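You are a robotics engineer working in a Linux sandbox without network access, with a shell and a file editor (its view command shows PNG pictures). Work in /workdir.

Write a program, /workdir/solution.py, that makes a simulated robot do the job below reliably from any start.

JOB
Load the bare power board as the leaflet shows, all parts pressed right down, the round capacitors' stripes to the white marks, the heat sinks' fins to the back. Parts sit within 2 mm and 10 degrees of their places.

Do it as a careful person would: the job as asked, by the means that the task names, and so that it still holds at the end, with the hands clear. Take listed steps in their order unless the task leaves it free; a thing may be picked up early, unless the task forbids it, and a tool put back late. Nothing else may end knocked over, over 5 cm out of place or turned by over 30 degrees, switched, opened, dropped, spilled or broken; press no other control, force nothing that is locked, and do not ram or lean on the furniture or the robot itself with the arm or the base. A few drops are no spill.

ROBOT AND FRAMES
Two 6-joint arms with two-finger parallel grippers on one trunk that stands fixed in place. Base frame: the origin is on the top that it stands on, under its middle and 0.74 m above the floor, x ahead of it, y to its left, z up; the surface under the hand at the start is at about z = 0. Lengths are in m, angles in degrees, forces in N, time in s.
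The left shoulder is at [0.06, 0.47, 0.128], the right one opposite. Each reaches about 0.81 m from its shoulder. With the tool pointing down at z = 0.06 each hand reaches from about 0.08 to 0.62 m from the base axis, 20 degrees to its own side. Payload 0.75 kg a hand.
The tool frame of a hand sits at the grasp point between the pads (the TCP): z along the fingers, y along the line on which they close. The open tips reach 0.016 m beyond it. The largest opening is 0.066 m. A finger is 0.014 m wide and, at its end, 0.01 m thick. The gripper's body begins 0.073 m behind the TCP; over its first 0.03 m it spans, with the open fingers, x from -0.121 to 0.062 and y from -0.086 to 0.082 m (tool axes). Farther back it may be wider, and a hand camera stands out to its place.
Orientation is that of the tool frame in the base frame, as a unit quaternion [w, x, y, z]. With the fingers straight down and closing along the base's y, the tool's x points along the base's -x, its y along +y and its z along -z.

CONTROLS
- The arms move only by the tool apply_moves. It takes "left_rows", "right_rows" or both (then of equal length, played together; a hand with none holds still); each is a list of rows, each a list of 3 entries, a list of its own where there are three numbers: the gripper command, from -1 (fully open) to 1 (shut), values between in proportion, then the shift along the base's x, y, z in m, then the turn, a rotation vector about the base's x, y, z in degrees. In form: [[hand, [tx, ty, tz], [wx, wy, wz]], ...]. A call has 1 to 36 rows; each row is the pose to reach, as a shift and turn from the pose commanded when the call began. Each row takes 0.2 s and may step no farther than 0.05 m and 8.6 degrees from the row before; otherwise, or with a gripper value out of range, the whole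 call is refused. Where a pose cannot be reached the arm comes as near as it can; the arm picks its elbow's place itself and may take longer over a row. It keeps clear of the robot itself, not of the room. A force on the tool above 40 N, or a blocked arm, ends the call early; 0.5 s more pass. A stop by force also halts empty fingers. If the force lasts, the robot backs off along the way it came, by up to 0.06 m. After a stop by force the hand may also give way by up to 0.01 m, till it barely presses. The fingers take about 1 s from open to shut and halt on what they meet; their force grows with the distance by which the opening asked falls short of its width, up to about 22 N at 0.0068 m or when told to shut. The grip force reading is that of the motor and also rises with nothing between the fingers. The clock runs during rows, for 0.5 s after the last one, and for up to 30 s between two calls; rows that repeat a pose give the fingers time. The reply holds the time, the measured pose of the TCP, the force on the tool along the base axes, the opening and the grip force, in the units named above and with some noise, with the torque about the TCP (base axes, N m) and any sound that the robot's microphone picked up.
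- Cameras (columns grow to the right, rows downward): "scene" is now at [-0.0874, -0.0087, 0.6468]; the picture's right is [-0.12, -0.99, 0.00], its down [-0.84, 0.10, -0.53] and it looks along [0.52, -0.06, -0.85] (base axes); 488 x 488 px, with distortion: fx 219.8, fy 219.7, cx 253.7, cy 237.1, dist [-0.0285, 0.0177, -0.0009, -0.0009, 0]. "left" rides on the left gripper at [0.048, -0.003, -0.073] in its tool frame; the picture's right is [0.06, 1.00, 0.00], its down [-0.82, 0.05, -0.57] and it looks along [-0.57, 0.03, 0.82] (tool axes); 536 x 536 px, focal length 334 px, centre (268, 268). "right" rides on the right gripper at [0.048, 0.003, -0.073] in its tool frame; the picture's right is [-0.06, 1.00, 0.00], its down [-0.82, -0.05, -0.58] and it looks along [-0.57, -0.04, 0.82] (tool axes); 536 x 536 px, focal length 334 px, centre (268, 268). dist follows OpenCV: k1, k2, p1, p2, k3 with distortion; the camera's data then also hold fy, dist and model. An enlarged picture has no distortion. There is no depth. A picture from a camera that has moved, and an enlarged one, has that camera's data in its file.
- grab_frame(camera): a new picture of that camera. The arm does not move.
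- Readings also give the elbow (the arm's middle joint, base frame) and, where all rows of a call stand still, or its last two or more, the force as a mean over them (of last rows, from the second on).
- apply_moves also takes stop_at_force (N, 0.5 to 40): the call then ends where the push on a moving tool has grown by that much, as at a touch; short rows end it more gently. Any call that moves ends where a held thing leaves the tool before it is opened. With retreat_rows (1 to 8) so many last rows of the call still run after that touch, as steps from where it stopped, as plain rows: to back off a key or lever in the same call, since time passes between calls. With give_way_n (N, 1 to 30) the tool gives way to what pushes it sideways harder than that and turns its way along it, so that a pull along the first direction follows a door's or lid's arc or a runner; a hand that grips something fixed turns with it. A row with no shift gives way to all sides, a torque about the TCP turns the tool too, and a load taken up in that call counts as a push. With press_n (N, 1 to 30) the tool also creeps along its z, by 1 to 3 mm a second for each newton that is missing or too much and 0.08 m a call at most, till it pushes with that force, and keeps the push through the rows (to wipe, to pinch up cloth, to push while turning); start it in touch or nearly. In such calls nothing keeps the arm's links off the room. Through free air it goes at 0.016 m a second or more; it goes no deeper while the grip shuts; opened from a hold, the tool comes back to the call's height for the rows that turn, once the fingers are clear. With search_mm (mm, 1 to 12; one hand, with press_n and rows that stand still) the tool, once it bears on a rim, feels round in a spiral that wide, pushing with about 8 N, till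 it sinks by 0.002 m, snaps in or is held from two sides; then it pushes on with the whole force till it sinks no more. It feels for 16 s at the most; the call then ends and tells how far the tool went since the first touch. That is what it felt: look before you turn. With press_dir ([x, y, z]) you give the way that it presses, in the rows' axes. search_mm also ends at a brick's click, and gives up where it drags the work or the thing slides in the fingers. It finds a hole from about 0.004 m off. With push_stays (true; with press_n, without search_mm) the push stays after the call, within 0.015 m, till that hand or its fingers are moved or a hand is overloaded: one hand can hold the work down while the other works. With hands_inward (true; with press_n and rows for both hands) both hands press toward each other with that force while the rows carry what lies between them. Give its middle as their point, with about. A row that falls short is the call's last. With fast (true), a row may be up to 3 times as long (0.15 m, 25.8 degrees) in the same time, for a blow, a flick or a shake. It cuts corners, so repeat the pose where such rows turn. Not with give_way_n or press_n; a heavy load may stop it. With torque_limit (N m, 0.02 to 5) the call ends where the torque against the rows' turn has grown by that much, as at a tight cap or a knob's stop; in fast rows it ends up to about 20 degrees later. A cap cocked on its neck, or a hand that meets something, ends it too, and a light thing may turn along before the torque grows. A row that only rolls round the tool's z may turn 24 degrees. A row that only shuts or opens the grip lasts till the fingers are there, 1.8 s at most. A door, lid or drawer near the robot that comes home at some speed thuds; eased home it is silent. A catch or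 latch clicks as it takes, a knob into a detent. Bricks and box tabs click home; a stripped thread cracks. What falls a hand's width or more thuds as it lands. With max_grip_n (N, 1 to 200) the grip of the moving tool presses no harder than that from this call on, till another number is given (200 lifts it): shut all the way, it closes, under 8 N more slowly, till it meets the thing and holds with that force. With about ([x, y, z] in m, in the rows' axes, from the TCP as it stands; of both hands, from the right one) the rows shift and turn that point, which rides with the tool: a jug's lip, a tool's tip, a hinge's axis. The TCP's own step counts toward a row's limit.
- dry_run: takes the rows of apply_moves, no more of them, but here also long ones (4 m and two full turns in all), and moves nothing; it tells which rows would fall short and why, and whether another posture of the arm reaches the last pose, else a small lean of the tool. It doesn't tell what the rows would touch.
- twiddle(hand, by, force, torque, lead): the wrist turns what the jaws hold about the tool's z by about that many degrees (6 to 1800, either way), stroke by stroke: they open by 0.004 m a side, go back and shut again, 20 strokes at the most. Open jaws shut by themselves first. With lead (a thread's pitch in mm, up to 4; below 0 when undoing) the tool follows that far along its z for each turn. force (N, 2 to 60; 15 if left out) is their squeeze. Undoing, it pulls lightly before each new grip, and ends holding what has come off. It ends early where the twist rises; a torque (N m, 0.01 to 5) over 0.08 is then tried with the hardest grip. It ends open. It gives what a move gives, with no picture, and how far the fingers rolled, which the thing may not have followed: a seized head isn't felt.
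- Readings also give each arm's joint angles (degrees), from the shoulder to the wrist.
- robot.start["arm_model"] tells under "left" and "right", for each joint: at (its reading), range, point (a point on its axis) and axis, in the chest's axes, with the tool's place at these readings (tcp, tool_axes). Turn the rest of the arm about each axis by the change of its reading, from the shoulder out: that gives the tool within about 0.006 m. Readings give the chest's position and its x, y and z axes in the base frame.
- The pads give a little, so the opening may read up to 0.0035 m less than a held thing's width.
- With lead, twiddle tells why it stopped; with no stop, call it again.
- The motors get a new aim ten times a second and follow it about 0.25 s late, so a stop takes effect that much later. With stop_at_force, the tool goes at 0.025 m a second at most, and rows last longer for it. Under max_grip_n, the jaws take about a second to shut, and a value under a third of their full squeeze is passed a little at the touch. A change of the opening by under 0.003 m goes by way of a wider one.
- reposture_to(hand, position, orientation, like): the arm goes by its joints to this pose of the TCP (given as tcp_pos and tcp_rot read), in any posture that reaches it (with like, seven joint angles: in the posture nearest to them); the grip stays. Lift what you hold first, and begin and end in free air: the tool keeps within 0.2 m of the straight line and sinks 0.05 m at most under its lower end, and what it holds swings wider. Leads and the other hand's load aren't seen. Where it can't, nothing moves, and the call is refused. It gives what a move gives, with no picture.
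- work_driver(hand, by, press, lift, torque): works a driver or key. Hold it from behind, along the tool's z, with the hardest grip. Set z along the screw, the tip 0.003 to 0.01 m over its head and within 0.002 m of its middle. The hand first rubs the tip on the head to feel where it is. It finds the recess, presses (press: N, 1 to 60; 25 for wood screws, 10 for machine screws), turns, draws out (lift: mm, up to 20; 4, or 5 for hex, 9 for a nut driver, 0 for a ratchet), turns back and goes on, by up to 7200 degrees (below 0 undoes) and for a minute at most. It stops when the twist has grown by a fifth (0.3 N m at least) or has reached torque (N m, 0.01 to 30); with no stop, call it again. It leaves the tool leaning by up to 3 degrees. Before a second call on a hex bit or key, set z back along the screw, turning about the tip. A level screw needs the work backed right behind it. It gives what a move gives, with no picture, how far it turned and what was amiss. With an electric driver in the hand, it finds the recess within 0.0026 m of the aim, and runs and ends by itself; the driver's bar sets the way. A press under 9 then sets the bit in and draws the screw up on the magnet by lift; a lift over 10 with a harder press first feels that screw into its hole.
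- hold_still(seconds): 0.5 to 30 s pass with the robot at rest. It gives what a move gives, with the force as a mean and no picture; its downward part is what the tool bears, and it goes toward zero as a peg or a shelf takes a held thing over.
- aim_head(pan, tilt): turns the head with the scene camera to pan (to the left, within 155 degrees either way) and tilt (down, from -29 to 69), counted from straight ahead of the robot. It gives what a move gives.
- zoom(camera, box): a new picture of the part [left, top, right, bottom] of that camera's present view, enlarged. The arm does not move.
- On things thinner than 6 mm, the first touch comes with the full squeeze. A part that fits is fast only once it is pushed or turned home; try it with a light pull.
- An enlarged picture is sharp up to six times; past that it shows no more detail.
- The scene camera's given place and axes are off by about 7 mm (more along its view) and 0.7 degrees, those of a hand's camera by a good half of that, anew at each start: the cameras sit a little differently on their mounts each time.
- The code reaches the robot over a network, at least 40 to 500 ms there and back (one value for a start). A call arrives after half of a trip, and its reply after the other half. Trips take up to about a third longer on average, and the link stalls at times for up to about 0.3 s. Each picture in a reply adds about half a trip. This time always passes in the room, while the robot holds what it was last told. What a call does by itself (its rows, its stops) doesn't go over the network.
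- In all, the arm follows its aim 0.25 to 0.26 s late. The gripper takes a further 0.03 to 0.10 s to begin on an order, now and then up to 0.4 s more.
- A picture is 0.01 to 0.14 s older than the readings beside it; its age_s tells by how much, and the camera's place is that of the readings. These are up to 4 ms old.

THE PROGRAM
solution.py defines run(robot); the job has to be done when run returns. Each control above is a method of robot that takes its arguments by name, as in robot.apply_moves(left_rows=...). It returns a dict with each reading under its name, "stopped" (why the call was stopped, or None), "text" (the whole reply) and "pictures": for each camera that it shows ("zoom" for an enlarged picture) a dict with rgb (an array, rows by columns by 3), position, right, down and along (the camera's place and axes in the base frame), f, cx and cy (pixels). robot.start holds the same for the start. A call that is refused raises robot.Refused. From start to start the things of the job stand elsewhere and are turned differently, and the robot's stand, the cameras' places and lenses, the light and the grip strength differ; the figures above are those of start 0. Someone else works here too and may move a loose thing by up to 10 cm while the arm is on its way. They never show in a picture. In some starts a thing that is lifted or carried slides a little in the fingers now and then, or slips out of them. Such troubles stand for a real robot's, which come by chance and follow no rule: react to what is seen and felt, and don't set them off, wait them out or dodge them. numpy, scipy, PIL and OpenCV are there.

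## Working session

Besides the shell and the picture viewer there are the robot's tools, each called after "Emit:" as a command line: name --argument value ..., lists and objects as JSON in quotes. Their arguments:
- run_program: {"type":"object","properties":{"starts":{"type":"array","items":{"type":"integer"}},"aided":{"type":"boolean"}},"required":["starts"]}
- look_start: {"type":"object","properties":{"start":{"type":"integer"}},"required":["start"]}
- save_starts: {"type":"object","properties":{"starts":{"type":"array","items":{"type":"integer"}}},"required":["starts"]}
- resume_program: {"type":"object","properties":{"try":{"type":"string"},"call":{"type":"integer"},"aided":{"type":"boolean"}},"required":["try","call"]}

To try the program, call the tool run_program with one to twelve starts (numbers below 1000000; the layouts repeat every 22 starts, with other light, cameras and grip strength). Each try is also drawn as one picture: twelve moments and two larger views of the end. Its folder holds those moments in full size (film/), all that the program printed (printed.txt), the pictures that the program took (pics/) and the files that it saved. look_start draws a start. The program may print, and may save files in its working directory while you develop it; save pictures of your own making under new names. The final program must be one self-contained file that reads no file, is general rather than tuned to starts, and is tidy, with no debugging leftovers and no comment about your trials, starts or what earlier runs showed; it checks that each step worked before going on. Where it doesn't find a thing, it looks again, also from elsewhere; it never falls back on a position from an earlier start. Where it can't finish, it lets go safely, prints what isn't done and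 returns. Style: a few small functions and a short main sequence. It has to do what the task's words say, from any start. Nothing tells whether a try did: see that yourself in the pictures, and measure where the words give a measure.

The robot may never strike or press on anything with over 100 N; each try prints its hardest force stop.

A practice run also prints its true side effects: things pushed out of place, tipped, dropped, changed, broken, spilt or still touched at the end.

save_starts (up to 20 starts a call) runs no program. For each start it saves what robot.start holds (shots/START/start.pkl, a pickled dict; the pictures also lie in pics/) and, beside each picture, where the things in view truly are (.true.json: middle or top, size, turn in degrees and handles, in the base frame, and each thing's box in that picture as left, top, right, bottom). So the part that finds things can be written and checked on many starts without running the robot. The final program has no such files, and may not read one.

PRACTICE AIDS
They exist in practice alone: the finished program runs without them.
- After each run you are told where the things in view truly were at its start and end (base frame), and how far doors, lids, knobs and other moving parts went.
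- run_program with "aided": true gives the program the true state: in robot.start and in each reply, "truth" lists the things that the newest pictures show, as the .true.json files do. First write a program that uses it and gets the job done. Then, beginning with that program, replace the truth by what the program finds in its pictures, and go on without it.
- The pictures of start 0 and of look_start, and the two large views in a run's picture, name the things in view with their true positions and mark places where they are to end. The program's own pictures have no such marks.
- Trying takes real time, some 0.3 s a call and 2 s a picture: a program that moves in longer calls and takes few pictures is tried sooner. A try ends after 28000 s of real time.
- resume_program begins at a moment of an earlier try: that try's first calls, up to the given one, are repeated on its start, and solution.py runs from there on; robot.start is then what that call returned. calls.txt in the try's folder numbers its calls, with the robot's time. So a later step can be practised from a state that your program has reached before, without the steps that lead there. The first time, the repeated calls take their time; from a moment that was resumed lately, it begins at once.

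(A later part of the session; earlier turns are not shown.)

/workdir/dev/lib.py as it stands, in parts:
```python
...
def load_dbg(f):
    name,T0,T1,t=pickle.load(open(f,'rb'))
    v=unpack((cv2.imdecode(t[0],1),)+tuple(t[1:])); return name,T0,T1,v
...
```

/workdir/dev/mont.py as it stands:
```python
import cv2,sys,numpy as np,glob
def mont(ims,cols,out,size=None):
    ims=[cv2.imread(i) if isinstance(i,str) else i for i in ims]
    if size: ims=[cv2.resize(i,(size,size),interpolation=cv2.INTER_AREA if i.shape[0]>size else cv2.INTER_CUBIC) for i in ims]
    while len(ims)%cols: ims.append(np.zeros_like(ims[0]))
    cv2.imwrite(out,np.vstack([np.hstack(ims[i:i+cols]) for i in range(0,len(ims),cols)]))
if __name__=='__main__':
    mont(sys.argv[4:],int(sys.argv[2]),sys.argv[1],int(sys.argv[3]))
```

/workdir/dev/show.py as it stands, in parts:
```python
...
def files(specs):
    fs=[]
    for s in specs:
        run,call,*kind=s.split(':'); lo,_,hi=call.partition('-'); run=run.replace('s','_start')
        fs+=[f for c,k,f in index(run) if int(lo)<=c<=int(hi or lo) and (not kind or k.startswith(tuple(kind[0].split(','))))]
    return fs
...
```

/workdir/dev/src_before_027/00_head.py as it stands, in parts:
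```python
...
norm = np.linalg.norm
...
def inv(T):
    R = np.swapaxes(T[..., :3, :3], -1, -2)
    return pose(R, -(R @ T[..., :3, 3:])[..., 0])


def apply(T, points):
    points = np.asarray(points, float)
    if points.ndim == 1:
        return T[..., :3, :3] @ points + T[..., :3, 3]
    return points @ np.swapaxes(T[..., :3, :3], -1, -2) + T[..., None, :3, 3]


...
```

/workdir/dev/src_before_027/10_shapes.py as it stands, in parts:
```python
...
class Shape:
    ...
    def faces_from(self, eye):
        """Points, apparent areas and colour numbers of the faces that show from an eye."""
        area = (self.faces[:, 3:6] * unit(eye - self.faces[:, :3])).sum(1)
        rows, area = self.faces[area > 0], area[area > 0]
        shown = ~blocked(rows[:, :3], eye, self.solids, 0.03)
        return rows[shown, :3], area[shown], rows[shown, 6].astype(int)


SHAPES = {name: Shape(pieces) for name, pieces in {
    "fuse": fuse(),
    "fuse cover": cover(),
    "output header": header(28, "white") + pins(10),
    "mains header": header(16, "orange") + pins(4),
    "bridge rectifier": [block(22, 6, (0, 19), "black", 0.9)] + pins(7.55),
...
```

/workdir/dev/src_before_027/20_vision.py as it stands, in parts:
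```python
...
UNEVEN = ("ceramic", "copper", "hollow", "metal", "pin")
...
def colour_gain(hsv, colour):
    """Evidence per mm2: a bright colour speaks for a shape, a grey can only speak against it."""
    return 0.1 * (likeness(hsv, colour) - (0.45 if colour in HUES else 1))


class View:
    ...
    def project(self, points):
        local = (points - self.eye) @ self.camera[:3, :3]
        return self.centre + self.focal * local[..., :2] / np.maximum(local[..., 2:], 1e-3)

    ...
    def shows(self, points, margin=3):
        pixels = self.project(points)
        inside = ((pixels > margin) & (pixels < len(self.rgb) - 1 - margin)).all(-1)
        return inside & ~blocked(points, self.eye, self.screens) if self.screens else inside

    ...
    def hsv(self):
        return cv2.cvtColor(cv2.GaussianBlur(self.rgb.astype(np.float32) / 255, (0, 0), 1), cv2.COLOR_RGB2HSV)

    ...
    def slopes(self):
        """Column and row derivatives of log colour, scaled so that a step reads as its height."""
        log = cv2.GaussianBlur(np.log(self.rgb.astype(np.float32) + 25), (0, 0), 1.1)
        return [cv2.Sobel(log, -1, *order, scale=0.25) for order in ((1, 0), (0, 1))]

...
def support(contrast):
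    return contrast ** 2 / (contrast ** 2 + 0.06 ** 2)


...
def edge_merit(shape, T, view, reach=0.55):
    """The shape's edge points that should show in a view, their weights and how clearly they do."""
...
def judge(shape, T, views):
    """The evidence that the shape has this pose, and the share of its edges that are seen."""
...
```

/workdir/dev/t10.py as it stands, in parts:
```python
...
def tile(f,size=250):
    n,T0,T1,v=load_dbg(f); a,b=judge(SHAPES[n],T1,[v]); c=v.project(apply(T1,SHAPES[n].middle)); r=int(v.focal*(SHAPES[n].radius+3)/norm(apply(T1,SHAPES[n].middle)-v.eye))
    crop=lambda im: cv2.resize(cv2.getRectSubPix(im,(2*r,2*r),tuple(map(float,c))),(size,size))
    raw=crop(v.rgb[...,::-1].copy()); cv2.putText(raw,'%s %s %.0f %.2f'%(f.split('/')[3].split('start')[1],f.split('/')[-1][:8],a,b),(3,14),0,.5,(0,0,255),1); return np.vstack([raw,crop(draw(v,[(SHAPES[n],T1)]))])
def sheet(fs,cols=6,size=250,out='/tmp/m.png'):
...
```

```bash
cd /workdir; grep -h "trying again" runs/025_start*/log.txt | sed 's/[0-9][0-9.]*/N/g' | sort | uniq -c | sort -rn | head -40; for s in runs/025_start*; do echo $s; grep RESULT $s/log.txt | awk '{printf "%s:%s ", $(NF-2)=="True"?"ok":"FAIL", $NF} END{print ""}'; done
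```

```text
     12 the fingers did not get round the bridge rectifier; trying again
      6 the fingers did not get round the reservoir capacitor; trying again
      6 the fingers did not get round the fuse; trying again
      4 the reservoir capacitor lies badly in the fingers; trying again
      3 there is no room to grasp the mains header; trying again
      3 the fuse cannot be passed on; trying again
      2 the ring choke has moved; trying again
      2 the output capacitor is not seen between the fingers; trying again
      2 the heat sink is not seen between the fingers; trying again
      2 the heat sink has slipped out of the fingers; trying again
      2 the fuse lies badly in the fingers; trying again
      2 the fingers did not get round the ring choke; trying again
      2 the fingers did not get round the mains header; trying again
      2 the bridge rectifier has moved; trying again
      1 the standby transformer is not seen between the fingers; trying again
      1 the relay does not go in; trying again
      1 the mains header has not stayed in its place; trying again
      1 the main transformer has slipped out of the fingers; trying again
      1 the heat sink lies badly in the fingers; trying again
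      1 the fuse has not stayed in its place; trying again
      1 the fuse does not go right down; trying again
      1 the fuse cover cannot be passed on; trying again
      1 the fingers missed the relay; trying again
      1 the fingers missed the heat sink; trying again
      1 the fingers missed the fuse; trying again
      1 the fingers missed the fuse cover; trying again
      1 the fingers did not get round the standby transformer; trying again
      1 the fingers did not get round the relay; trying again
      1 the fingers did not get round the heat sink; trying again
      1 the fingers did not get round the fuse cover; trying again
      1 the bridge rectifier is not seen between the fingers; trying again
      1 no relay was found; trying again
      1 no mains capacitor was found; trying again
      1 no free way for the right arm; trying again
      1 a step is out of the right arm's reach; trying again
      1 a step is out of the left arm's reach; trying again
      1 a move was stopped (stopped in row N (left hand): the force on the tool passed its limit at N N (the readings are from after the stop); the commanded pose is now the measured one); trying again
runs/025_start13
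ok:185 ok:47 ok:98 ok:87 ok:162 ok:63 ok:69 ok:69 ok:63 ok:118 ok:93 ok:55 ok:74 ok:55 ok:74 ok:81 ok:282 ok:175 ok:121 
runs/025_start16
FAIL:190 ok:46 ok:51 ok:240 FAIL:124 ok:68 ok:59 ok:47 ok:94 ok:125 ok:56 ok:56 ok:138 ok:86 ok:360 ok:59 ok:197 ok:127 ok:84 
runs/025_start17
FAIL:105 ok:124 ok:108 ok:107 ok:71 ok:51 ok:89 ok:67 ok:74 ok:92 ok:66 ok:125 ok:82 ok:86 ok:145 ok:137 ok:212 ok:280 ok:244 
runs/025_start2
ok:264 ok:44 ok:112 ok:98 ok:116 ok:71 ok:60 ok:59 ok:64 ok:85 ok:54 ok:60 ok:96 ok:62 ok:68 ok:130 ok:70 ok:100 FAIL:189 
runs/025_start3

runs/025_start4
ok:269 ok:63 ok:84 ok:118 FAIL:220 ok:68 ok:71 ok:946 ok:113 ok:127 ok:76 ok:108 ok:100 ok:77 ok:144 ok:84 ok:143 
runs/025_start5
ok:50 ok:80 ok:93 FAIL:299 FAIL:109 ok:514 ok:65 ok:69 ok:151 ok:76 ok:77 ok:91 ok:58 ok:174 ok:55 ok:57 ok:143 ok:98 
runs/025_start9
ok:330 ok:52 ok:52 ok:87 ok:108 ok:61 ok:71 ok:72 ok:90 ok:96 ok:63 ok:198 ok:89 ok:67 ok:118 ok:108 ok:116 ok:114 ok:99 
```

```bash
cd /workdir; cat dev/sect.py dev/show.py; grep -n "lies badly\|not seen between\|out of the .* reach\|no free way\|slipped" runs/025_start*/log.txt | cut -c1-160
```

```text
import sys,re
run,name=sys.argv[1].replace('s','_start'),sys.argv[2]; nth=int(sys.argv[3]) if len(sys.argv)>3 else 0
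L=open(f'/workdir/runs/{run}/log.txt').read().split('\n')
ks=[i for i,l in enumerate(L) if re.match(f'RESULT {name} (True|False)',l)]; k=ks[nth]
j=max([i for i,l in enumerate(L[:k]) if l.startswith('RESULT')] or [min(i for i,l in enumerate(L) if 'checkpoint' in l)])
for l in L[j:k+1]:
    if not re.match(r'\s+truth|\d+ \d+ (first|spot|overview|print)',l): print(re.sub(r' cpu.*','',l)[:190])
"""show.py out size cols run:call[:kind] ... : the fit pictures logged at these calls"""
from lib import *
import re
def index(run):
    out=[]; k=0
    fs=sorted(glob.glob(f'/workdir/runs/{run}/dbg/*.jpg')); it=iter(fs)
    for l in open(f'/workdir/runs/{run}/log.txt'):
        m=re.match(r'(\d+) \d+ (spot|first|examine|again|inspect|other way|seated) [a-z ]+ -?\d+ [\d.]+ at',l)
        if m:
            for _ in range(2 if m[2]=='examine' else 1):
                f=next(it,None)
                while f and not f.endswith(m[2]+'.jpg'): f=next(it,None)
                if f: out.append((int(m[1]),m[2],f))
    return out
def files(specs):
    fs=[]
    for s in specs:
        run,call,*kind=s.split(':'); lo,_,hi=call.partition('-'); run=run.replace('s','_start')
        fs+=[f for c,k,f in index(run) if int(lo)<=c<=int(hi or lo) and (not kind or k.startswith(tuple(kind[0].split(','))))]
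    return fs
if __name__=='__main__':
    size,cols=int(sys.argv[1]),int(sys.argv[2]); t=[]
    for f in files(sys.argv[3:]):
        im=cv2.resize(cv2.imread(f),(size,size),interpolation=cv2.INTER_AREA); cv2.putText(im,f.split('/')[3].split('start')[1],(3,size-6),0,.6,(0,0,255),2); t.append(im)
    t+=[t[0]*0]*(-len(t)%cols); cv2.imwrite('/tmp/m.png',np.vstack([np.hstack(t[i:i+cols]) for i in range(0,len(t),cols)]))
runs/025_start13/log.txt:279:a step is out of the right arm's reach; trying again
runs/025_start13/log.txt:669:the heat sink has slipped out of the fingers; trying again
runs/025_start13/log.txt:682:the heat sink has slipped out of the fingers; trying again
runs/025_start13/log.txt:709:no free way for the right arm; trying again
runs/025_start13/log.txt:764:the reservoir capacitor lies badly in the fingers; trying again
runs/025_start16/log.txt:812:the heat sink is not seen between the fingers; trying again
runs/025_start17/log.txt:94:the fuse lies badly in the fingers; trying again
runs/025_start17/log.txt:117:the fuse lies badly in the fingers; trying again
runs/025_start17/log.txt:508:the output capacitor is not seen between the fingers; trying again
runs/025_start17/log.txt:608:the main transformer has slipped out of the fingers; trying again
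runs/025_start17/log.txt:726:the heat sink is not seen between the fingers; trying again
runs/025_start17/log.txt:787:the reservoir capacitor lies badly in the fingers; trying again
runs/025_start17/log.txt:807:the reservoir capacitor lies badly in the fingers; trying again
runs/025_start17/log.txt:833:the reservoir capacitor lies badly in the fingers; trying again
runs/025_start17/log.txt:911:a step is out of the left arm's reach; trying again
runs/025_start4/log.txt:275:the bridge rectifier is not seen between the fingers; trying again
runs/025_start4/log.txt:879:the heat sink lies badly in the fingers; trying again
runs/025_start5/log.txt:819:the standby transformer is not seen between the fingers; trying again
runs/025_start9/log.txt:502:the output capacitor is not seen between the fingers; trying again
```

```bash
cd /workdir; python3 dev/sect.py 025s17 "reservoir capacitor" 0 | cut -c1-170; echo; sed -n 745,770p runs/025_start13/log.txt | grep -v "^ *truth" | cut -c1-170
```

```text
RESULT heat sink True 2170 212
1169 2170 checkpoint ==== filled 16 loose 8
1173 2186 examine reservoir capacitor 133 0.77 at (205.9 491.7 17.3) moved (-0.4 0.1 -1.6) (-0.0 -1.0 -3.9)
1173 2186 pick reservoir capacitor 10.27 left (-0.0 -0.0 -1.0) (-0.9 0.5 0.0) (0.1 0.2 1.0) (1.2 2.1 11.1)
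1175 2201 again reservoir capacitor 57 0.85 at (206.1 491.9 17.3) moved (0.2 0.2 0.0) (0.2 -0.4 -0.0)
1179 2206 reached (-0.8 -0.7 -0.5) (5.3 1.3 -2.2)
1180 2207 pinch reservoir capacitor 23.60 24.89 (0.9 1.6 0.6)(0.1 0.2 -0.0)
1182 2208 inspect reservoir capacitor 65 0.79 at (-2.6 0.1 15.5) moved (0.4 0.1 -0.6) (-0.5 0.1 1.9)
1182 2208 pass 7.86 (-0.5 -0.9 0.0) (-0.4 0.2 -0.9) (-0.3 0.2 24.9)
1185 2221 inspect reservoir capacitor 76 0.80 at (-2.5 0.1 15.5) moved (0.1 0.0 -0.1) (-0.3 0.0 1.5)
1186 2221 again reservoir capacitor 77 0.78 at (265.2 240.2 164.6) moved (1.6 0.8 -0.1) (0.5 -0.8 -0.6)
1190 2226 reached (0.3 -0.3 -0.6) (-1.2 -13.4 1.4)
1191 2227 pinch reservoir capacitor 23.20 24.89 (-0.4 0.2 0.4)(0.2 0.0 -0.1)
1194 2230 inspect reservoir capacitor 100 0.79 at (3.6 0.3 19.6) moved (-0.0 0.3 2.9) (4.3 -0.5 7.1)
1197 2239 inspect reservoir capacitor 65 0.76 at (3.4 0.3 19.8) moved (-0.2 -0.0 0.2) (-0.0 0.3 0.1)
1197 2239 other way reservoir capacitor 76 0.86 at (3.4 0.3 19.8) moved (-0.2 -0.0 0.3) (-32.1 0.4 -56.2)
the reservoir capacitor lies badly in the fingers; trying again
1197 2239 checkpoint ==== filled 16 loose 7
1197 2239 pass 13.62 (0.5 0.9 0.0) (-0.7 0.4 0.5) (-1.5 0.9 4.7)
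1200 2248 inspect reservoir capacitor 65 0.86 at (3.4 0.3 19.8) moved (0.0 -0.0 -0.1) (0.1 0.1 0.0)
1201 2248 again reservoir capacitor 23 0.71 at (262.5 158.1 121.8) moved (-1.4 -1.6 0.7) (0.5 0.5 -0.1)
1205 2254 reached (0.3 -0.2 1.0) (-5.7 2.8 1.3)
1206 2254 pinch reservoir capacitor 23.70 24.89 (0.3 -0.0 -0.6)(-0.0 -0.0 0.3)
1209 2257 inspect reservoir capacitor 18 0.71 at (13.2 0.0 16.5) moved (0.9 0.0 2.1) (-0.9 1.6 -0.6)
1209 2257 other way reservoir capacitor 58 0.69 at (13.3 -0.0 16.1) moved (1.0 -0.0 1.8) (-55.7 1.2 -31.7)
1209 2257 pass 7.80 (-0.5 -0.9 0.0) (-0.4 0.2 -0.9) (-0.3 0.2 24.9)
1212 2264 inspect reservoir capacitor 69 0.69 at (13.3 0.0 15.6) moved (0.0 0.1 -0.5) (7.6 -1.5 3.9)
1213 2264 again reservoir capacitor 82 0.79 at (334.8 159.7 135.5) moved (1.6 0.4 -0.1) (-0.6 -0.1 -0.8)
1217 2269 reached (0.3 -1.8 -0.6) (1.4 8.6 -0.7)
1218 2270 pinch reservoir capacitor 23.30 24.89 (-0.8 1.7 0.5)(-0.1 -0.2 -0.1)
1221 2273 inspect reservoir capacitor 81 0.75 at (4.3 0.3 18.9) moved (1.2 0.3 2.1) (-0.3 0.3 -1.0)
1224 2280 inspect reservoir capacitor 63 0.75 at (4.3 0.3 18.9) moved (-0.1 0.0 0.1) (-0.4 -0.3 -0.4)
1224 2280 other way reservoir capacitor 77 0.86 at (4.2 0.3 19.0) moved (-0.1 0.1 0.2) (-27.9 0.1 -48.1)
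the reservoir capacitor lies badly in the fingers; trying again
1224 2280 checkpoint ==== filled 16 loose 7
1224 2280 pass 12.87 (0.5 -0.9 0.0) (-0.8 -0.4 0.5) (0.2 0.1 8.1)
1229 2301 inspect reservoir capacitor 69 0.86 at (3.8 0.4 20.8) moved (-0.4 0.0 1.7) (-0.2 -3.4 0.3)
1230 2301 again reservoir capacitor 63 0.70 at (261.7 -236.9 124.6) moved (3.0 -0.7 1.0) (-0.7 0.5 0.6)
1235 2307 reached (-2.8 0.6 0.1) (0.3 -5.5 -2.1)
1236 2308 pinch reservoir capacitor 23.60 24.89 (3.3 0.3 0.5)(-0.1 -0.1 -0.4)
1239 2311 inspect reservoir capacitor 62 0.69 at (-8.6 0.1 17.4) moved (-3.9 0.1 2.0) (1.2 0.4 -0.8)
1239 2311 other way reservoir capacitor 91 0.77 at (-8.5 0.0 17.3) moved (-3.8 0.0 1.9) (-107.0 0.4 62.0)
1239 2311 pass 7.40 (-0.5 -0.9 0.0) (-0.4 0.2 -0.9) (-0.3 0.2 24.9)
1242 2322 inspect reservoir capacitor 90 0.79 at (-7.6 0.1 16.3) moved (0.9 0.0 -1.0) (-0.3 0.2 0.3)
1243 2322 again reservoir capacitor 49 0.67 at (345.1 -158.6 123.4) moved (-1.6 0.2 0.4) (0.3 0.1 0.2)
1247 2327 reached (-0.3 0.4 0.7) (-6.2 -2.3 0.3)
1248 2328 pinch reservoir capacitor 23.60 24.89 (0.4 -0.6 -0.5)(0.0 -0.1 0.1)
1251 2331 inspect reservoir capacitor 34 0.68 at (3.5 0.3 17.5) moved (-0.8 0.3 1.8) (-2.6 -0.1 -3.5)
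1251 2331 other way reservoir capacitor 80 0.81 at (3.2 0.5 17.9) moved (-1.1 0.5 2.2) (62.7 0.4 109.0)
1251 2331 pass 12.49 (0.5 -0.9 0.0) (-0.8 -0.4 0.5) (0.2 0.1 8.1)
1254 2337 inspect reservoir capacitor 78 0.81 at (3.3 0.4 17.8) moved (0.1 -0.1 -0.0) (0.7 0.0 0.5)
1255 2337 again reservoir capacitor 62 0.68 at (339.2 -158.9 127.9) moved (1.5 -0.6 0.9) (-0.1 -0.7 0.1)
1259 2343 reached (-1.9 -0.8 -0.0) (5.2 -8.8 -1.0)
1260 2344 pinch reservoir capacitor 23.70 24.89 (2.5 0.8 1.1)(0.1 -0.0 -0.1)
1263 2347 inspect reservoir capacitor 58 0.66 at (-6.8 0.0 16.4) moved (-1.3 0.0 0.3) (0.6 0.7 -0.3)
1263 2347 other way reservoir capacitor 90 0.78 at (-6.9 0.0 16.3) moved (-1.3 0.0 0.3) (-107.7 0.4 63.0)
the reservoir capacitor lies badly in the fingers; trying again
1263 2347 checkpoint ==== filled 16 loose 7
1271 2370 examine reservoir capacitor 140 0.73 at (349.7 257.2 27.5) moved (-0.3 -0.7 0.6) (-0.8 -0.4 -0.1)
1271 2370 pick reservoir capacitor 12.72 left (-0.2 1.0 -0.0) (1.0 0.2 0.0) (0.2 -1.0 0.0) (-0.3 2.0 5.5)
1273 2384 again reservoir capacitor 103 0.77 at (349.6 257.6 27.6) moved (-0.1 0.4 0.1) (0.2 -0.8 0.2)
1275 2387 reached (-0.1 -0.2 0.5) (0.6 -0.3 3.6)
1276 2388 pinch reservoir capacitor 23.50 25.00 (0.2 0.2 -0.7)(-0.1 -0.1 -0.1)
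1278 2390 inspect reservoir capacitor 60 0.78 at (-12.0 0.0 11.7) moved (-0.2 0.0 0.4) (0.2 0.3 -0.1)
1278 2390 pass 9.17 (-0.5 -0.9 0.0) (-0.4 0.2 -0.9) (1.4 -0.8 28.4)
1281 2402 inspect reservoir capacitor 41 0.82 at (-11.9 0.0 11.6) moved (0.1 -0.0 -0.0) (0.2 0.2 0.1)
1282 2402 again reservoir capacitor 82 0.79 at (344.6 160.6 136.3) moved (1.7 1.5 -0.1) (1.0 1.3 -4.8)
1288 2409 reached (-1.0 -0.6 -0.2) (7.1 12.6 0.6)
1289 2410 pinch reservoir capacitor 23.50 24.89 (0.6 2.1 0.1)(-0.4 0.1 -0.2)
1292 2413 inspect reservoir capacitor 89 0.82 at (5.6 0.4 22.8) moved (0.9 0.4 2.5) (-0.7 0.2 -0.6)
1295 2421 inspect reservoir capacitor 84 0.81 at (5.5 0.4 23.0) moved (-0.1 0.0 0.1) (-0.1 0.2 -0.1)
1297 2426 above (0.2 -0.4 7.1)(-0.0 0.0 -0.1) off 0.4 7.1 F (2.4 2.5 2.8) w 23.5
1298 2427 down (-0.6 0.5 3.5)(0.2 0.3 -0.1) off 0.9 3.6 F (2.7 3.8 3.5) w 23.5
1299 2428 pushed (0.1 1.2 2.2)(0.1 0.2 -0.1) off 1.2 2.2 F (-3.6 -5.9 1.3) w 23.5
1300 2428 home (0.5 0.9 1.8)(0.2 0.0 0.0) off 1.1 1.8 F (2.3 5.4 4.4) w 23.5
1301 2429 reply None ['heard: snap']
1301 2429 home (1.6 0.0 -0.4)(-0.3 -0.2 -0.1) off 1.6 -0.4 F (4.8 8.8 5.1) w 23.5
1302 2429 inspect reservoir capacitor 72 0.79 at (4.7 0.4 23.3) moved (-0.8 -0.0 0.3) (0.6 -4.2 0.9)
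1302 2429 seen (-0.3 0.5 0.2)(1.8 3.5 -1.2) off 0.7 0.8 F (4.8 8.8 5.1) w 23.5
1305 2433 seated reservoir capacitor 65 0.71 at (367.2 113.6 55.0) moved (0.1 0.1 0.1) (0.1 -0.0 -1.2)
1313 2446 top press left (2.6 -2.0 0.2) (0.7 -0.7 11.3)
1314 2447 top press left (2.6 -2.0 0.2) (1.0 -1.9 11.2)
RESULT reservoir capacitor True 2450 280

1104 2137 first reservoir capacitor 84 0.81 at (277.5 544.5 16.0) moved (-0.7 0.9 -1.7) (0.5 0.1 0.2)
1106 2147 examine reservoir capacitor 128 0.76 at (277.7 544.5 15.5) moved (0.2 -0.0 -0.4) (-0.2 -0.1 -0.6)
1106 2147 pick reservoir capacitor 12.36 left (0.0 -0.0 -1.0) (-0.9 0.5 0.0) (0.0 0.0 1.0) (0.0 -0.0 14.5)
1108 2162 again reservoir capacitor 83 0.82 at (277.8 544.4 15.6) moved (0.1 -0.1 0.1) (0.1 -0.1 -6.3)
1110 2166 reached (0.1 0.6 0.5) (-0.4 0.6 3.4)
1111 2167 pinch reservoir capacitor 23.40 24.89 (-0.1 -0.4 -1.0)(0.1 0.1 -0.1)
1113 2169 inspect reservoir capacitor 80 0.82 at (-0.2 -0.3 11.6) moved (-0.1 -0.3 -0.5) (0.0 -0.1 1.4)
1113 2169 pass 10.63 (-0.5 -0.9 0.0) (-0.6 0.4 -0.7) (-1.3 0.8 27.3)
1117 2181 inspect reservoir capacitor 67 0.78 at (-0.2 -0.4 11.6) moved (-0.0 -0.0 -0.0) (-0.1 0.0 0.4)
1118 2181 again reservoir capacitor 71 0.83 at (265.9 242.8 168.3) moved (1.0 0.9 0.2) (0.2 -0.5 -0.5)
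1124 2189 reached (1.5 -0.2 0.0) (0.5 8.4 -1.7)
1125 2190 pinch reservoir capacitor 23.80 24.89 (-2.4 -1.2 0.0)(0.4 0.0 0.3)
1128 2193 inspect reservoir capacitor 70 0.73 at (4.5 0.3 16.1) moved (-1.1 0.3 0.3) (-0.1 -0.4 -0.1)
1130 2202 print 45.84 0.94 (0.4 -0.7 -0.3)(-0.0 -0.0 -0.0)
1131 2202 inspect reservoir capacitor 39 0.69 at (4.3 0.4 16.3) moved (-0.2 0.1 0.2) (-0.5 -0.2 -0.6)
1131 2202 other way reservoir capacitor 68 0.84 at (4.3 0.5 16.5) moved (-0.3 0.2 0.4) (-39.3 -0.2 -40.1)
the reservoir capacitor lies badly in the fingers; trying again
1131 2202 checkpoint ==== filled 17 loose 4 cpu 826 rss 246 wall 18:16
1131 2202 pass 16.00 (-0.0 -1.0 0.0) (-0.9 0.0 0.5) (0.2 0.0 8.1)
1135 2222 inspect reservoir capacitor 53 0.84 at (4.3 0.5 16.3) moved (0.1 0.0 -0.1) (-0.1 0.4 0.1)
1136 2222 again reservoir capacitor 38 0.63 at (343.1 -157.4 128.5) moved (1.4 -1.4 0.9) (-1.2 0.9 0.0)
1141 2229 reached (1.0 -1.1 1.2) (3.6 -7.5 -2.2)
```

```bash
cd /workdir/dev; python3 show.py 380 4 025s17:1173:examine 025s17:1175 025s17:1182 025s17:1185 025s17:1186 025s17:1194 025s17:1197 025s17:1200 025s17:1201 025s17:1209
```

```text
(no output)
```

View /tmp/m.png

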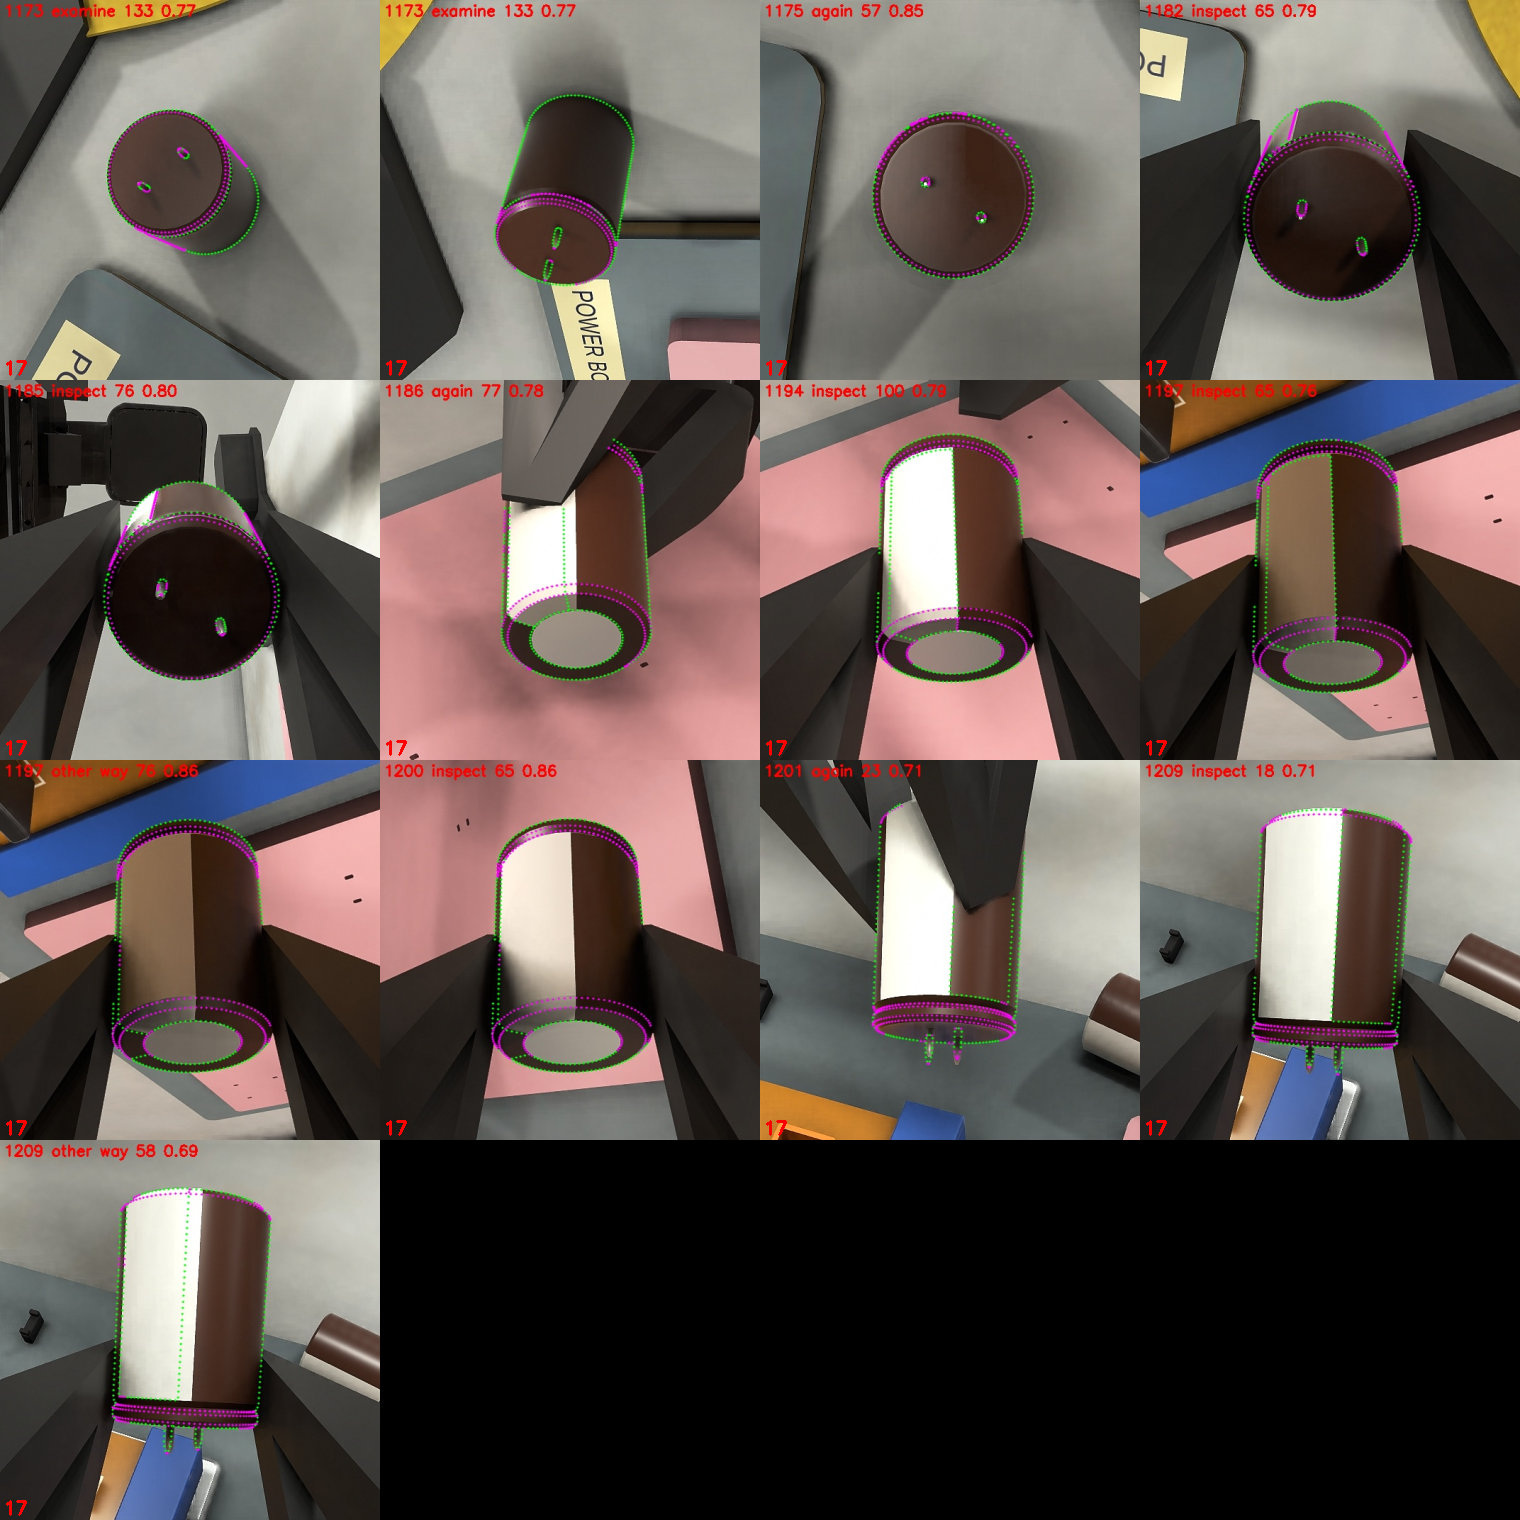

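```bash
cd /workdir/dev; cat lib.py; cat t15.py | head -40; cat t16.py | head -40
```

```text
import glob,os
os.environ.setdefault('OPENBLAS_NUM_THREADS','1')
for _f in sorted(glob.glob('/workdir/src/*.py')):
    exec(compile(open(_f).read(),_f,'exec'),globals())
import pickle,time,sys,json
np.set_printoptions(precision=2,suppress=True,linewidth=170)
from mont import mont
def draw(view,items,text=''):
    im=view.rgb[...,::-1].copy()
    for shape,T in items:
        p,t,w=shown_edges(shape,T,view)
        for q,ww in zip(view.project(apply(T,p)),w):
            cv2.circle(im,(int(q[0]*16),int(q[1]*16)),16,(0,255,0) if ww>0.45 else (255,0,255),-1,cv2.LINE_AA,4)
    cv2.putText(im,text,(5,22),0,0.7,(0,0,255),2)
    return im
def rawview(p):
    return View(p['rgb'],p['f'],(p['cx']-.5,p['cy']-.5),pose(cv2.Rodrigues(cv2.Rodrigues(np.stack([p['right'],p['down'],p['along']],1))[0])[0],p['position']*1e3))
def unpack(t): return View(t[0],t[1],t[2],t[3],[Solid(*s) for s in t[4]])
def truth(s):
    T=[]
    for f in glob.glob(f'/workdir/shots/{s%22}/pics/*.true.json'):
        d=json.load(open(f)); d=d if isinstance(d,list) else d.get('things',d)
        for t in d:
            if not any(u['name']==t['name'] and u['centre']==t['centre'] for u in T): T.append(t)
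    return [dict(t,name=t['name'].replace('ceramic ',''),c=np.array(t['centre'])*1e3) for t in T]
def load_dbg(f):
    name,T0,T1,t=pickle.load(open(f,'rb'))
    v=unpack((cv2.imdecode(t[0],1),)+tuple(t[1:])); return name,T0,T1,v
def frames_of(run,rig,lo=2,hi=26):
    fs=[f for f in sorted(glob.glob(f'/workdir/runs/{run}/pics/*.json')) if 'zoom' not in f and 'scene' not in f][lo:hi]
    V=[]
    for f in fs:
        j=json.load(open(f)); arm=rig.arms['right' in f]
        given=camera_pose({k:np.array(v) for k,v in j.items()})
        q=arm.nominal_angles(given@inv(arm.given_mount))
        V.append(View(cv2.imread(f[:-4]+'png')[...,::-1].copy(),j['f'],(267.5,267.5),arm.tool(q)@arm.mount,[s.at(arm.tool(q)) for s in fingers(66)]))
    return V
def state_of(run,ck=None):
    ck=ck or min(int(os.path.basename(f)[:-4]) for f in glob.glob(f'/workdir/runs/{run}/ck/*.pkl'))
    d,st=pickle.load(open(f'/workdir/runs/{run}/ck/{ck}.pkl','rb'))
    class R: start={}; Refused=None
    return restore_rig(R,st),bench_from(d)
_r=globals().pop('run',None); exec(open('/workdir/dev/harness.py').read()); run=_r
def wire(im,view,solid,col=(0,255,0)):
    from scipy.spatial import ConvexHull
    h=ConvexHull(solid.corners)
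    for f,nb in enumerate(h.neighbors):
        for c,o in enumerate(nb):
            if o>f and h.equations[f,:3]@h.equations[o,:3]<.999:
                a,b=view.project(solid.corners[np.delete(h.simplices[f],c)]); cv2.line(im,tuple((a*16).astype(int)),tuple((b*16).astype(int)),col,1,cv2.LINE_AA,4)
import re,glob,numpy as np,collections
np.set_printoptions(precision=1,suppress=True,linewidth=170)
R=collections.defaultdict(list); S=collections.defaultdict(list); H=collections.Counter(); W=collections.defaultdict(list)
for f in sorted(glob.glob('/workdir/runs/025_start*/log.txt')):
    prev=None; cur=None; k=0; slot=None
    for l in open(f):
        m=re.match(r'\d+ \d+ pinch ([a-z ]+) ([\d.]+) ([\d.]+)',l)
        if m: prev='pinch'; k=0; W[m[1],round(float(m[3]))].append(float(m[2]))
        m=re.match(r'\d+ \d+ inspect ([a-z ]+) (-?\d+) ([\d.]+) at \(([^)]*)\) moved \(([^)]*)\) \(([^)]*)\)',l)
        if m:
            cur=m[1]; at,mv,rot=(np.array(m[i].split(),float) for i in (4,5,6)); s=at-(48,0,-73); s/=np.linalg.norm(s)
            R[cur,min(k,1)].append([mv@s,mv@(s[2],0,-s[0]),rot[1]]); k+=1
        m=re.match(r'\d+ \d+ seen \(([^)]*)\)',l)
        if m: S[cur].append(np.array(m[1].split(),float))
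        m=re.search(r'heard: ([a-z ]+)',l)
        if m: H[cur,m[1]]+=1
for n in sorted({n for n,_ in R}):
    print(f'{n:22s}',*[f'| n={len(R[n,k]):2d} med {np.median(R[n,k],0)} mad {np.median(abs(R[n,k]-np.median(R[n,k],0)),0)}' for k in (0,1)],'| seen',np.median(S[n],0), np.median(abs(np.array(S[n])),0))
print(H); print({k:round(float(np.median(v)),1) for k,v in sorted(W.items())})
from lib import *
def frames(run,rig,lo,hi):
    fs=[f for f in sorted(glob.glob(f'/workdir/runs/{run}/pics/*.json')) if 'zoom' not in f and 'scene' not in f][lo:hi]
    return list(zip(['right' in f for f in fs],frames_of(run,rig,lo,hi)))
if __name__=='__main__':
  for run in sorted(glob.glob('/workdir/runs/019_start*')+glob.glob('/workdir/runs/025_start*')):
    run=os.path.basename(run)
    if not glob.glob(f'/workdir/runs/{run}/ck/*'): continue
    rig,b=state_of(run); F=frames(run,rig,2,30)
    P={'board':apply(b.board,[(x,y,0) for x in range(-110,110,7) for y in range(-80,80,7)]),
       'mat':apply(b.mat,[(x,y,7) for x in (-150,-145,-140,140,145,150) for y in range(-400,400,7)]),
       'foam':apply(b.mat,[(x,s*y,15) for x in range(-110,110,9) for y in range(195,405,9) for s in (-1,1)])}
    for right in (0,1):
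        out=[]
        for k,p in P.items():
            c=[]
            for r,v in F:
                if r==right:
                    ok=v.shows(p)
                    if ok.sum()>40: c.append(np.median(sample(v.rgb,v.project(p[ok])),0))
            if not c: continue
            c=np.array(c,float); l=np.log(c[:,[0,2]]/c[:,1:2]); out.append(f'{k} G{np.median(c[:,1]):4.0f}±{c[:,1].std():2.0f} r{np.median(l,0)[0]:5.2f} b{np.median(l,0)[1]:5.2f} ±{np.median(abs(l-np.median(l,0))):.2f}')
        print(run[:3],run[9:].rjust(2),'LR'[right],' | '.join(out))
```

```bash
cd /workdir/dev; cat > t18.py <<'E'
from lib import *
from show import files
def parts(shape,T,view):
    p,w,m=edge_merit(shape,T,view)
    points, areas, colours = shape.faces_from(apply(inv(T), view.eye))
    points = apply(T, points)
    areas, pixels = areas * view.shows(points), view.project(points)
    column, row = pixels.round().astype(int).clip(0, len(view.rgb) - 1).T
    apart = cdist(pixels, view.project(apply(T, p))).min(1) * norm(T[:3, 3] - view.eye) / view.focal
    busy = (apart > 1.2) * support(norm(np.c_[view.slopes[0][row, column], view.slopes[1][row, column]], axis=1) / 1.5)
    out='edges %.0f (of %.0f)'%(w@(m-.35),w.sum())
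    for k,c in enumerate(shape.colours):
        s=colours==k
        if areas[s].sum()>1: out+=' | %s A%.0f col %.0f busy %.0f hsv %s'%(c,areas[s].sum(),areas[s]@colour_gain(view.hsv[row,column],c)[s],-.5*areas[s]@busy[s]*(c not in UNEVEN),np.median(view.hsv[row,column][s],0))
    return out
if __name__=='__main__':
  for f in files(sys.argv[1:]):
    n,T0,T1,v=load_dbg(f[:-3]+'pkl'); print(f.split('/')[-1],n,'%.0f %.2f'%judge(SHAPES[n],T1,[v]),parts(SHAPES[n],T1,v))
E
python3 t18.py 025s17:1194 025s17:1197 025s17:1200 025s17:1201 025s17:1209 025s17:1251 025s17:1263 025s13:1131; cd ..; for x in "16 812" "17 508" "17 726" "4 275" "5 819" "9 502" "4 879"; do set -- $x; echo "--- $1"; sed -n "$(($2-4)),$2p" runs/025_start$1/log.txt | cut -c1-150; done
```

```text
0294_inspect.jpg reservoir capacitor 100 0.78 edges 95 (of 220) | brown A446 col 19 busy -13 hsv [16.69  0.54  0.32] | metal A83 col -0 busy -0 hsv [17.78  0.18  0.58] | white A267 col -0 busy -1 hsv [33.81  0.    1.  ]
0295_inspect.jpg reservoir capacitor 65 0.76 edges 90 (of 219) | brown A446 col 17 busy -16 hsv [18.    0.51  0.2 ] | metal A82 col -0 busy -0 hsv [31.37  0.16  0.43] | white A269 col -24 busy -2 hsv [29.13  0.42  0.52]
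0296_other way.jpg reservoir capacitor 74 0.86 edges 92 (of 181) | brown A681 col 12 busy -26 hsv [21.8   0.46  0.22] | metal A82 col -0 busy -0 hsv [30.97  0.16  0.43] | white A36 col -3 busy -0 hsv [16.98  0.39  0.16]
0297_inspect.jpg reservoir capacitor 63 0.87 edges 94 (of 181) | brown A682 col 3 busy -30 hsv [22.43  0.36  0.25] | metal A82 col -0 busy -0 hsv [34.46  0.12  0.6 ] | white A37 col -3 busy -0 hsv [13.06  0.42  0.18]
0298_again.jpg reservoir capacitor 22 0.71 edges 64 (of 178) | brown A482 col -8 busy -12 hsv [23.34  0.19  0.33] | pin A15 col 0 busy 0 hsv [29.85  0.19  0.27] | white A156 col -14 busy -7 hsv [17.14  0.37  0.3 ]
0299_inspect.jpg reservoir capacitor 17 0.71 edges 76 (of 210) | brown A476 col -11 busy -10 hsv [33.07  0.13  0.49] | pin A9 col 0 busy 0 hsv [27.01  0.24  0.2 ] | white A284 col -25 busy -13 hsv [17.54  0.5   0.28]
0300_other way.jpg reservoir capacitor 57 0.68 edges 71 (of 213) | brown A484 col 15 busy -26 hsv [17.81  0.44  0.3 ] | pin A8 col 0 busy 0 hsv [30.56  0.04  0.39] | white A276 col -0 busy -4 hsv [56.    0.06  0.9 ]
0312_inspect.jpg reservoir capacitor 33 0.68 edges 73 (of 219) | brown A493 col 22 busy -31 hsv [15.83  0.49  0.4 ] | metal A80 col -1 busy -0 hsv [23.33  0.26  0.8 ] | white A229 col -22 busy -9 hsv [16.08  0.49  0.33]
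0313_other way.jpg reservoir capacitor 78 0.80 edges 87 (of 191) | brown A700 col 32 busy -38 hsv [15.81  0.49  0.35] | metal A79 col -1 busy -0 hsv [25.27  0.26  0.8 ] | white A27 col -2 busy -0 hsv [16.2   0.47  0.24]
0316_inspect.jpg reservoir capacitor 57 0.65 edges 59 (of 193) | brown A567 col 24 busy -18 hsv [16.8   0.39  0.27] | pin A5 col 0 busy 0 hsv [16.16  0.39  0.27] | white A95 col -6 busy -1 hsv [19.98  0.34  0.42]
0317_other way.jpg reservoir capacitor 89 0.78 edges 75 (of 177) | brown A649 col 28 busy -14 hsv [16.96  0.4   0.39] | pin A9 col 0 busy 0 hsv [20.37  0.28  0.22] | white A3 col -0 busy 0 hsv [21.72  0.24  0.41]
0283_inspect.jpg reservoir capacitor 38 0.70 edges 77 (of 223) | brown A478 col 13 busy -24 hsv [18.25  0.42  0.19] | metal A32 col -0 busy -0 hsv [33.33  0.07  0.52] | white A264 col -22 busy -6 hsv [29.64  0.39  0.4 ]
0284_other way.jpg reservoir capacitor 67 0.85 edges 89 (of 180) | brown A718 col 10 busy -30 hsv [21.31  0.42  0.26] | metal A32 col -0 busy -0 hsv [33.3   0.07  0.52] | white A29 col -2 busy 0 hsv [19.85  0.27  0.27]
--- 16
1240 2293 down (-0.2 0.4 1.4)(0.2 0.1 0.3) off 0.5 1.4 F (-0.9 -1.6 2.2) w 45.2
1241 2294 reply None ['heard: snap']
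1241 2294 home (-0.0 0.5 -0.2)(-0.0 -0.1 0.0) off 0.5 -0.2 F (-4.4 -7.9 2.4) w 45.2
1242 2294 inspect heat sink 7 0.62 at (-0.9 0.0 12.9) moved (-0.1 0.0 0.1) (0.0 -0.2 0.1)
the heat sink is not seen between the fingers; trying again
--- 17
782 1426 pushed (1.0 -0.0 3.5)(0.0 -0.1 0.1) off 1.0 3.6 F (1.8 -2.8 1.4) w 14.7
783 1427 pushed (1.0 -0.6 2.2)(0.1 -0.1 -0.1) off 1.2 2.3 F (5.6 -10.3 1.0) w 14.7
784 1428 home (1.0 -0.7 0.6)(0.3 -0.1 -0.1) off 1.2 0.6 F (3.6 -7.8 3.8) w 14.7
785 1428 inspect output capacitor 8 0.71 at (-1.8 0.0 10.2) moved (-0.1 -0.1 0.1) (0.3 -0.2 -0.4)
the output capacitor is not seen between the fingers; trying again
--- 17
1105 2039 down (-0.5 0.1 2.4)(0.0 -0.0 0.2) off 0.5 2.4 F (1.5 0.5 2.9) w 44.8
1106 2040 pushed (-0.4 0.1 2.2)(0.1 0.1 0.1) off 0.5 2.3 F (1.2 1.5 2.7) w 44.8
1107 2040 home (0.3 0.4 0.3)(0.0 0.0 0.0) off 0.5 0.3 F (2.0 0.4 5.1) w 44.8
1108 2040 inspect heat sink 1 0.62 at (-0.5 0.5 11.9) moved (0.1 0.1 -0.0) (-0.4 -0.2 -0.1)
the heat sink is not seen between the fingers; trying again
--- 4
     truth (220.0 34.0 10.0) minus belief (7.4 -1.8 0.0)  yaw 45.0 tilt 90
424 1159 reached (0.0 0.3 -0.6) (0.1 1.4 4.0)
425 1161 pinch bridge rectifier 21.10 22.00 (0.6 -1.3 0.5)(-0.1 0.1 0.3)
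427 1163 inspect bridge rectifier 7 0.79 at (1.1 0.1 15.3) moved (0.6 0.1 -0.2) (-0.6 -1.8 -0.1)
the bridge rectifier is not seen between the fingers; trying again
--- 5
1359 2208 pushed (-0.5 1.3 1.2)(0.0 0.6 0.3) off 1.4 1.3 F (-1.1 -2.5 4.7) w 17.0
1360 2208 home (-0.3 1.0 1.2)(0.0 0.3 0.4) off 1.1 1.2 F (-7.1 -6.6 9.5) w 17.0
1361 2209 home (-0.1 0.7 1.2)(-0.2 0.2 0.4) off 0.8 1.2 F (4.2 4.6 10.9) w 17.0
1362 2209 inspect standby transformer 9 0.44 at (2.8 0.3 13.3) moved (0.1 0.0 -0.1) (-0.1 -0.1 0.1)
the standby transformer is not seen between the fingers; trying again
--- 9
763 1660 above (-0.1 -0.1 6.2)(-0.1 -0.1 0.1) off 0.2 6.2 F (-6.9 9.1 1.7) w 14.9
764 1661 down (1.3 -1.0 1.5)(0.1 -0.4 -0.1) off 1.7 1.6 F (2.5 -2.8 3.2) w 14.9
765 1662 home (1.2 -0.9 0.9)(0.4 -0.1 -0.1) off 1.5 0.9 F (0.5 -1.9 2.5) w 14.9
766 1662 inspect output capacitor -2 0.63 at (-1.3 -0.3 10.4) moved (-0.1 -0.0 0.1) (0.0 -0.3 -0.0)
the output capacitor is not seen between the fingers; trying again
--- 4
1482 3208 pinch heat sink 44.90 46.00 (0.2 0.1 0.6)(-0.2 0.2 -0.0)
1484 3210 inspect heat sink 114 0.76 at (-7.2 0.2 18.8) moved (0.5 0.2 -0.5) (-0.1 -1.4 -0.3)
1487 3222 print 123.86 0.77 (-0.0 0.1 0.0)(-0.0 0.0 -0.0)
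1488 3222 inspect heat sink 105 0.75 at (-7.1 0.1 18.6) moved (0.1 -0.0 -0.2) (0.2 -0.6 0.1)
the heat sink lies badly in the fingers; trying again
```

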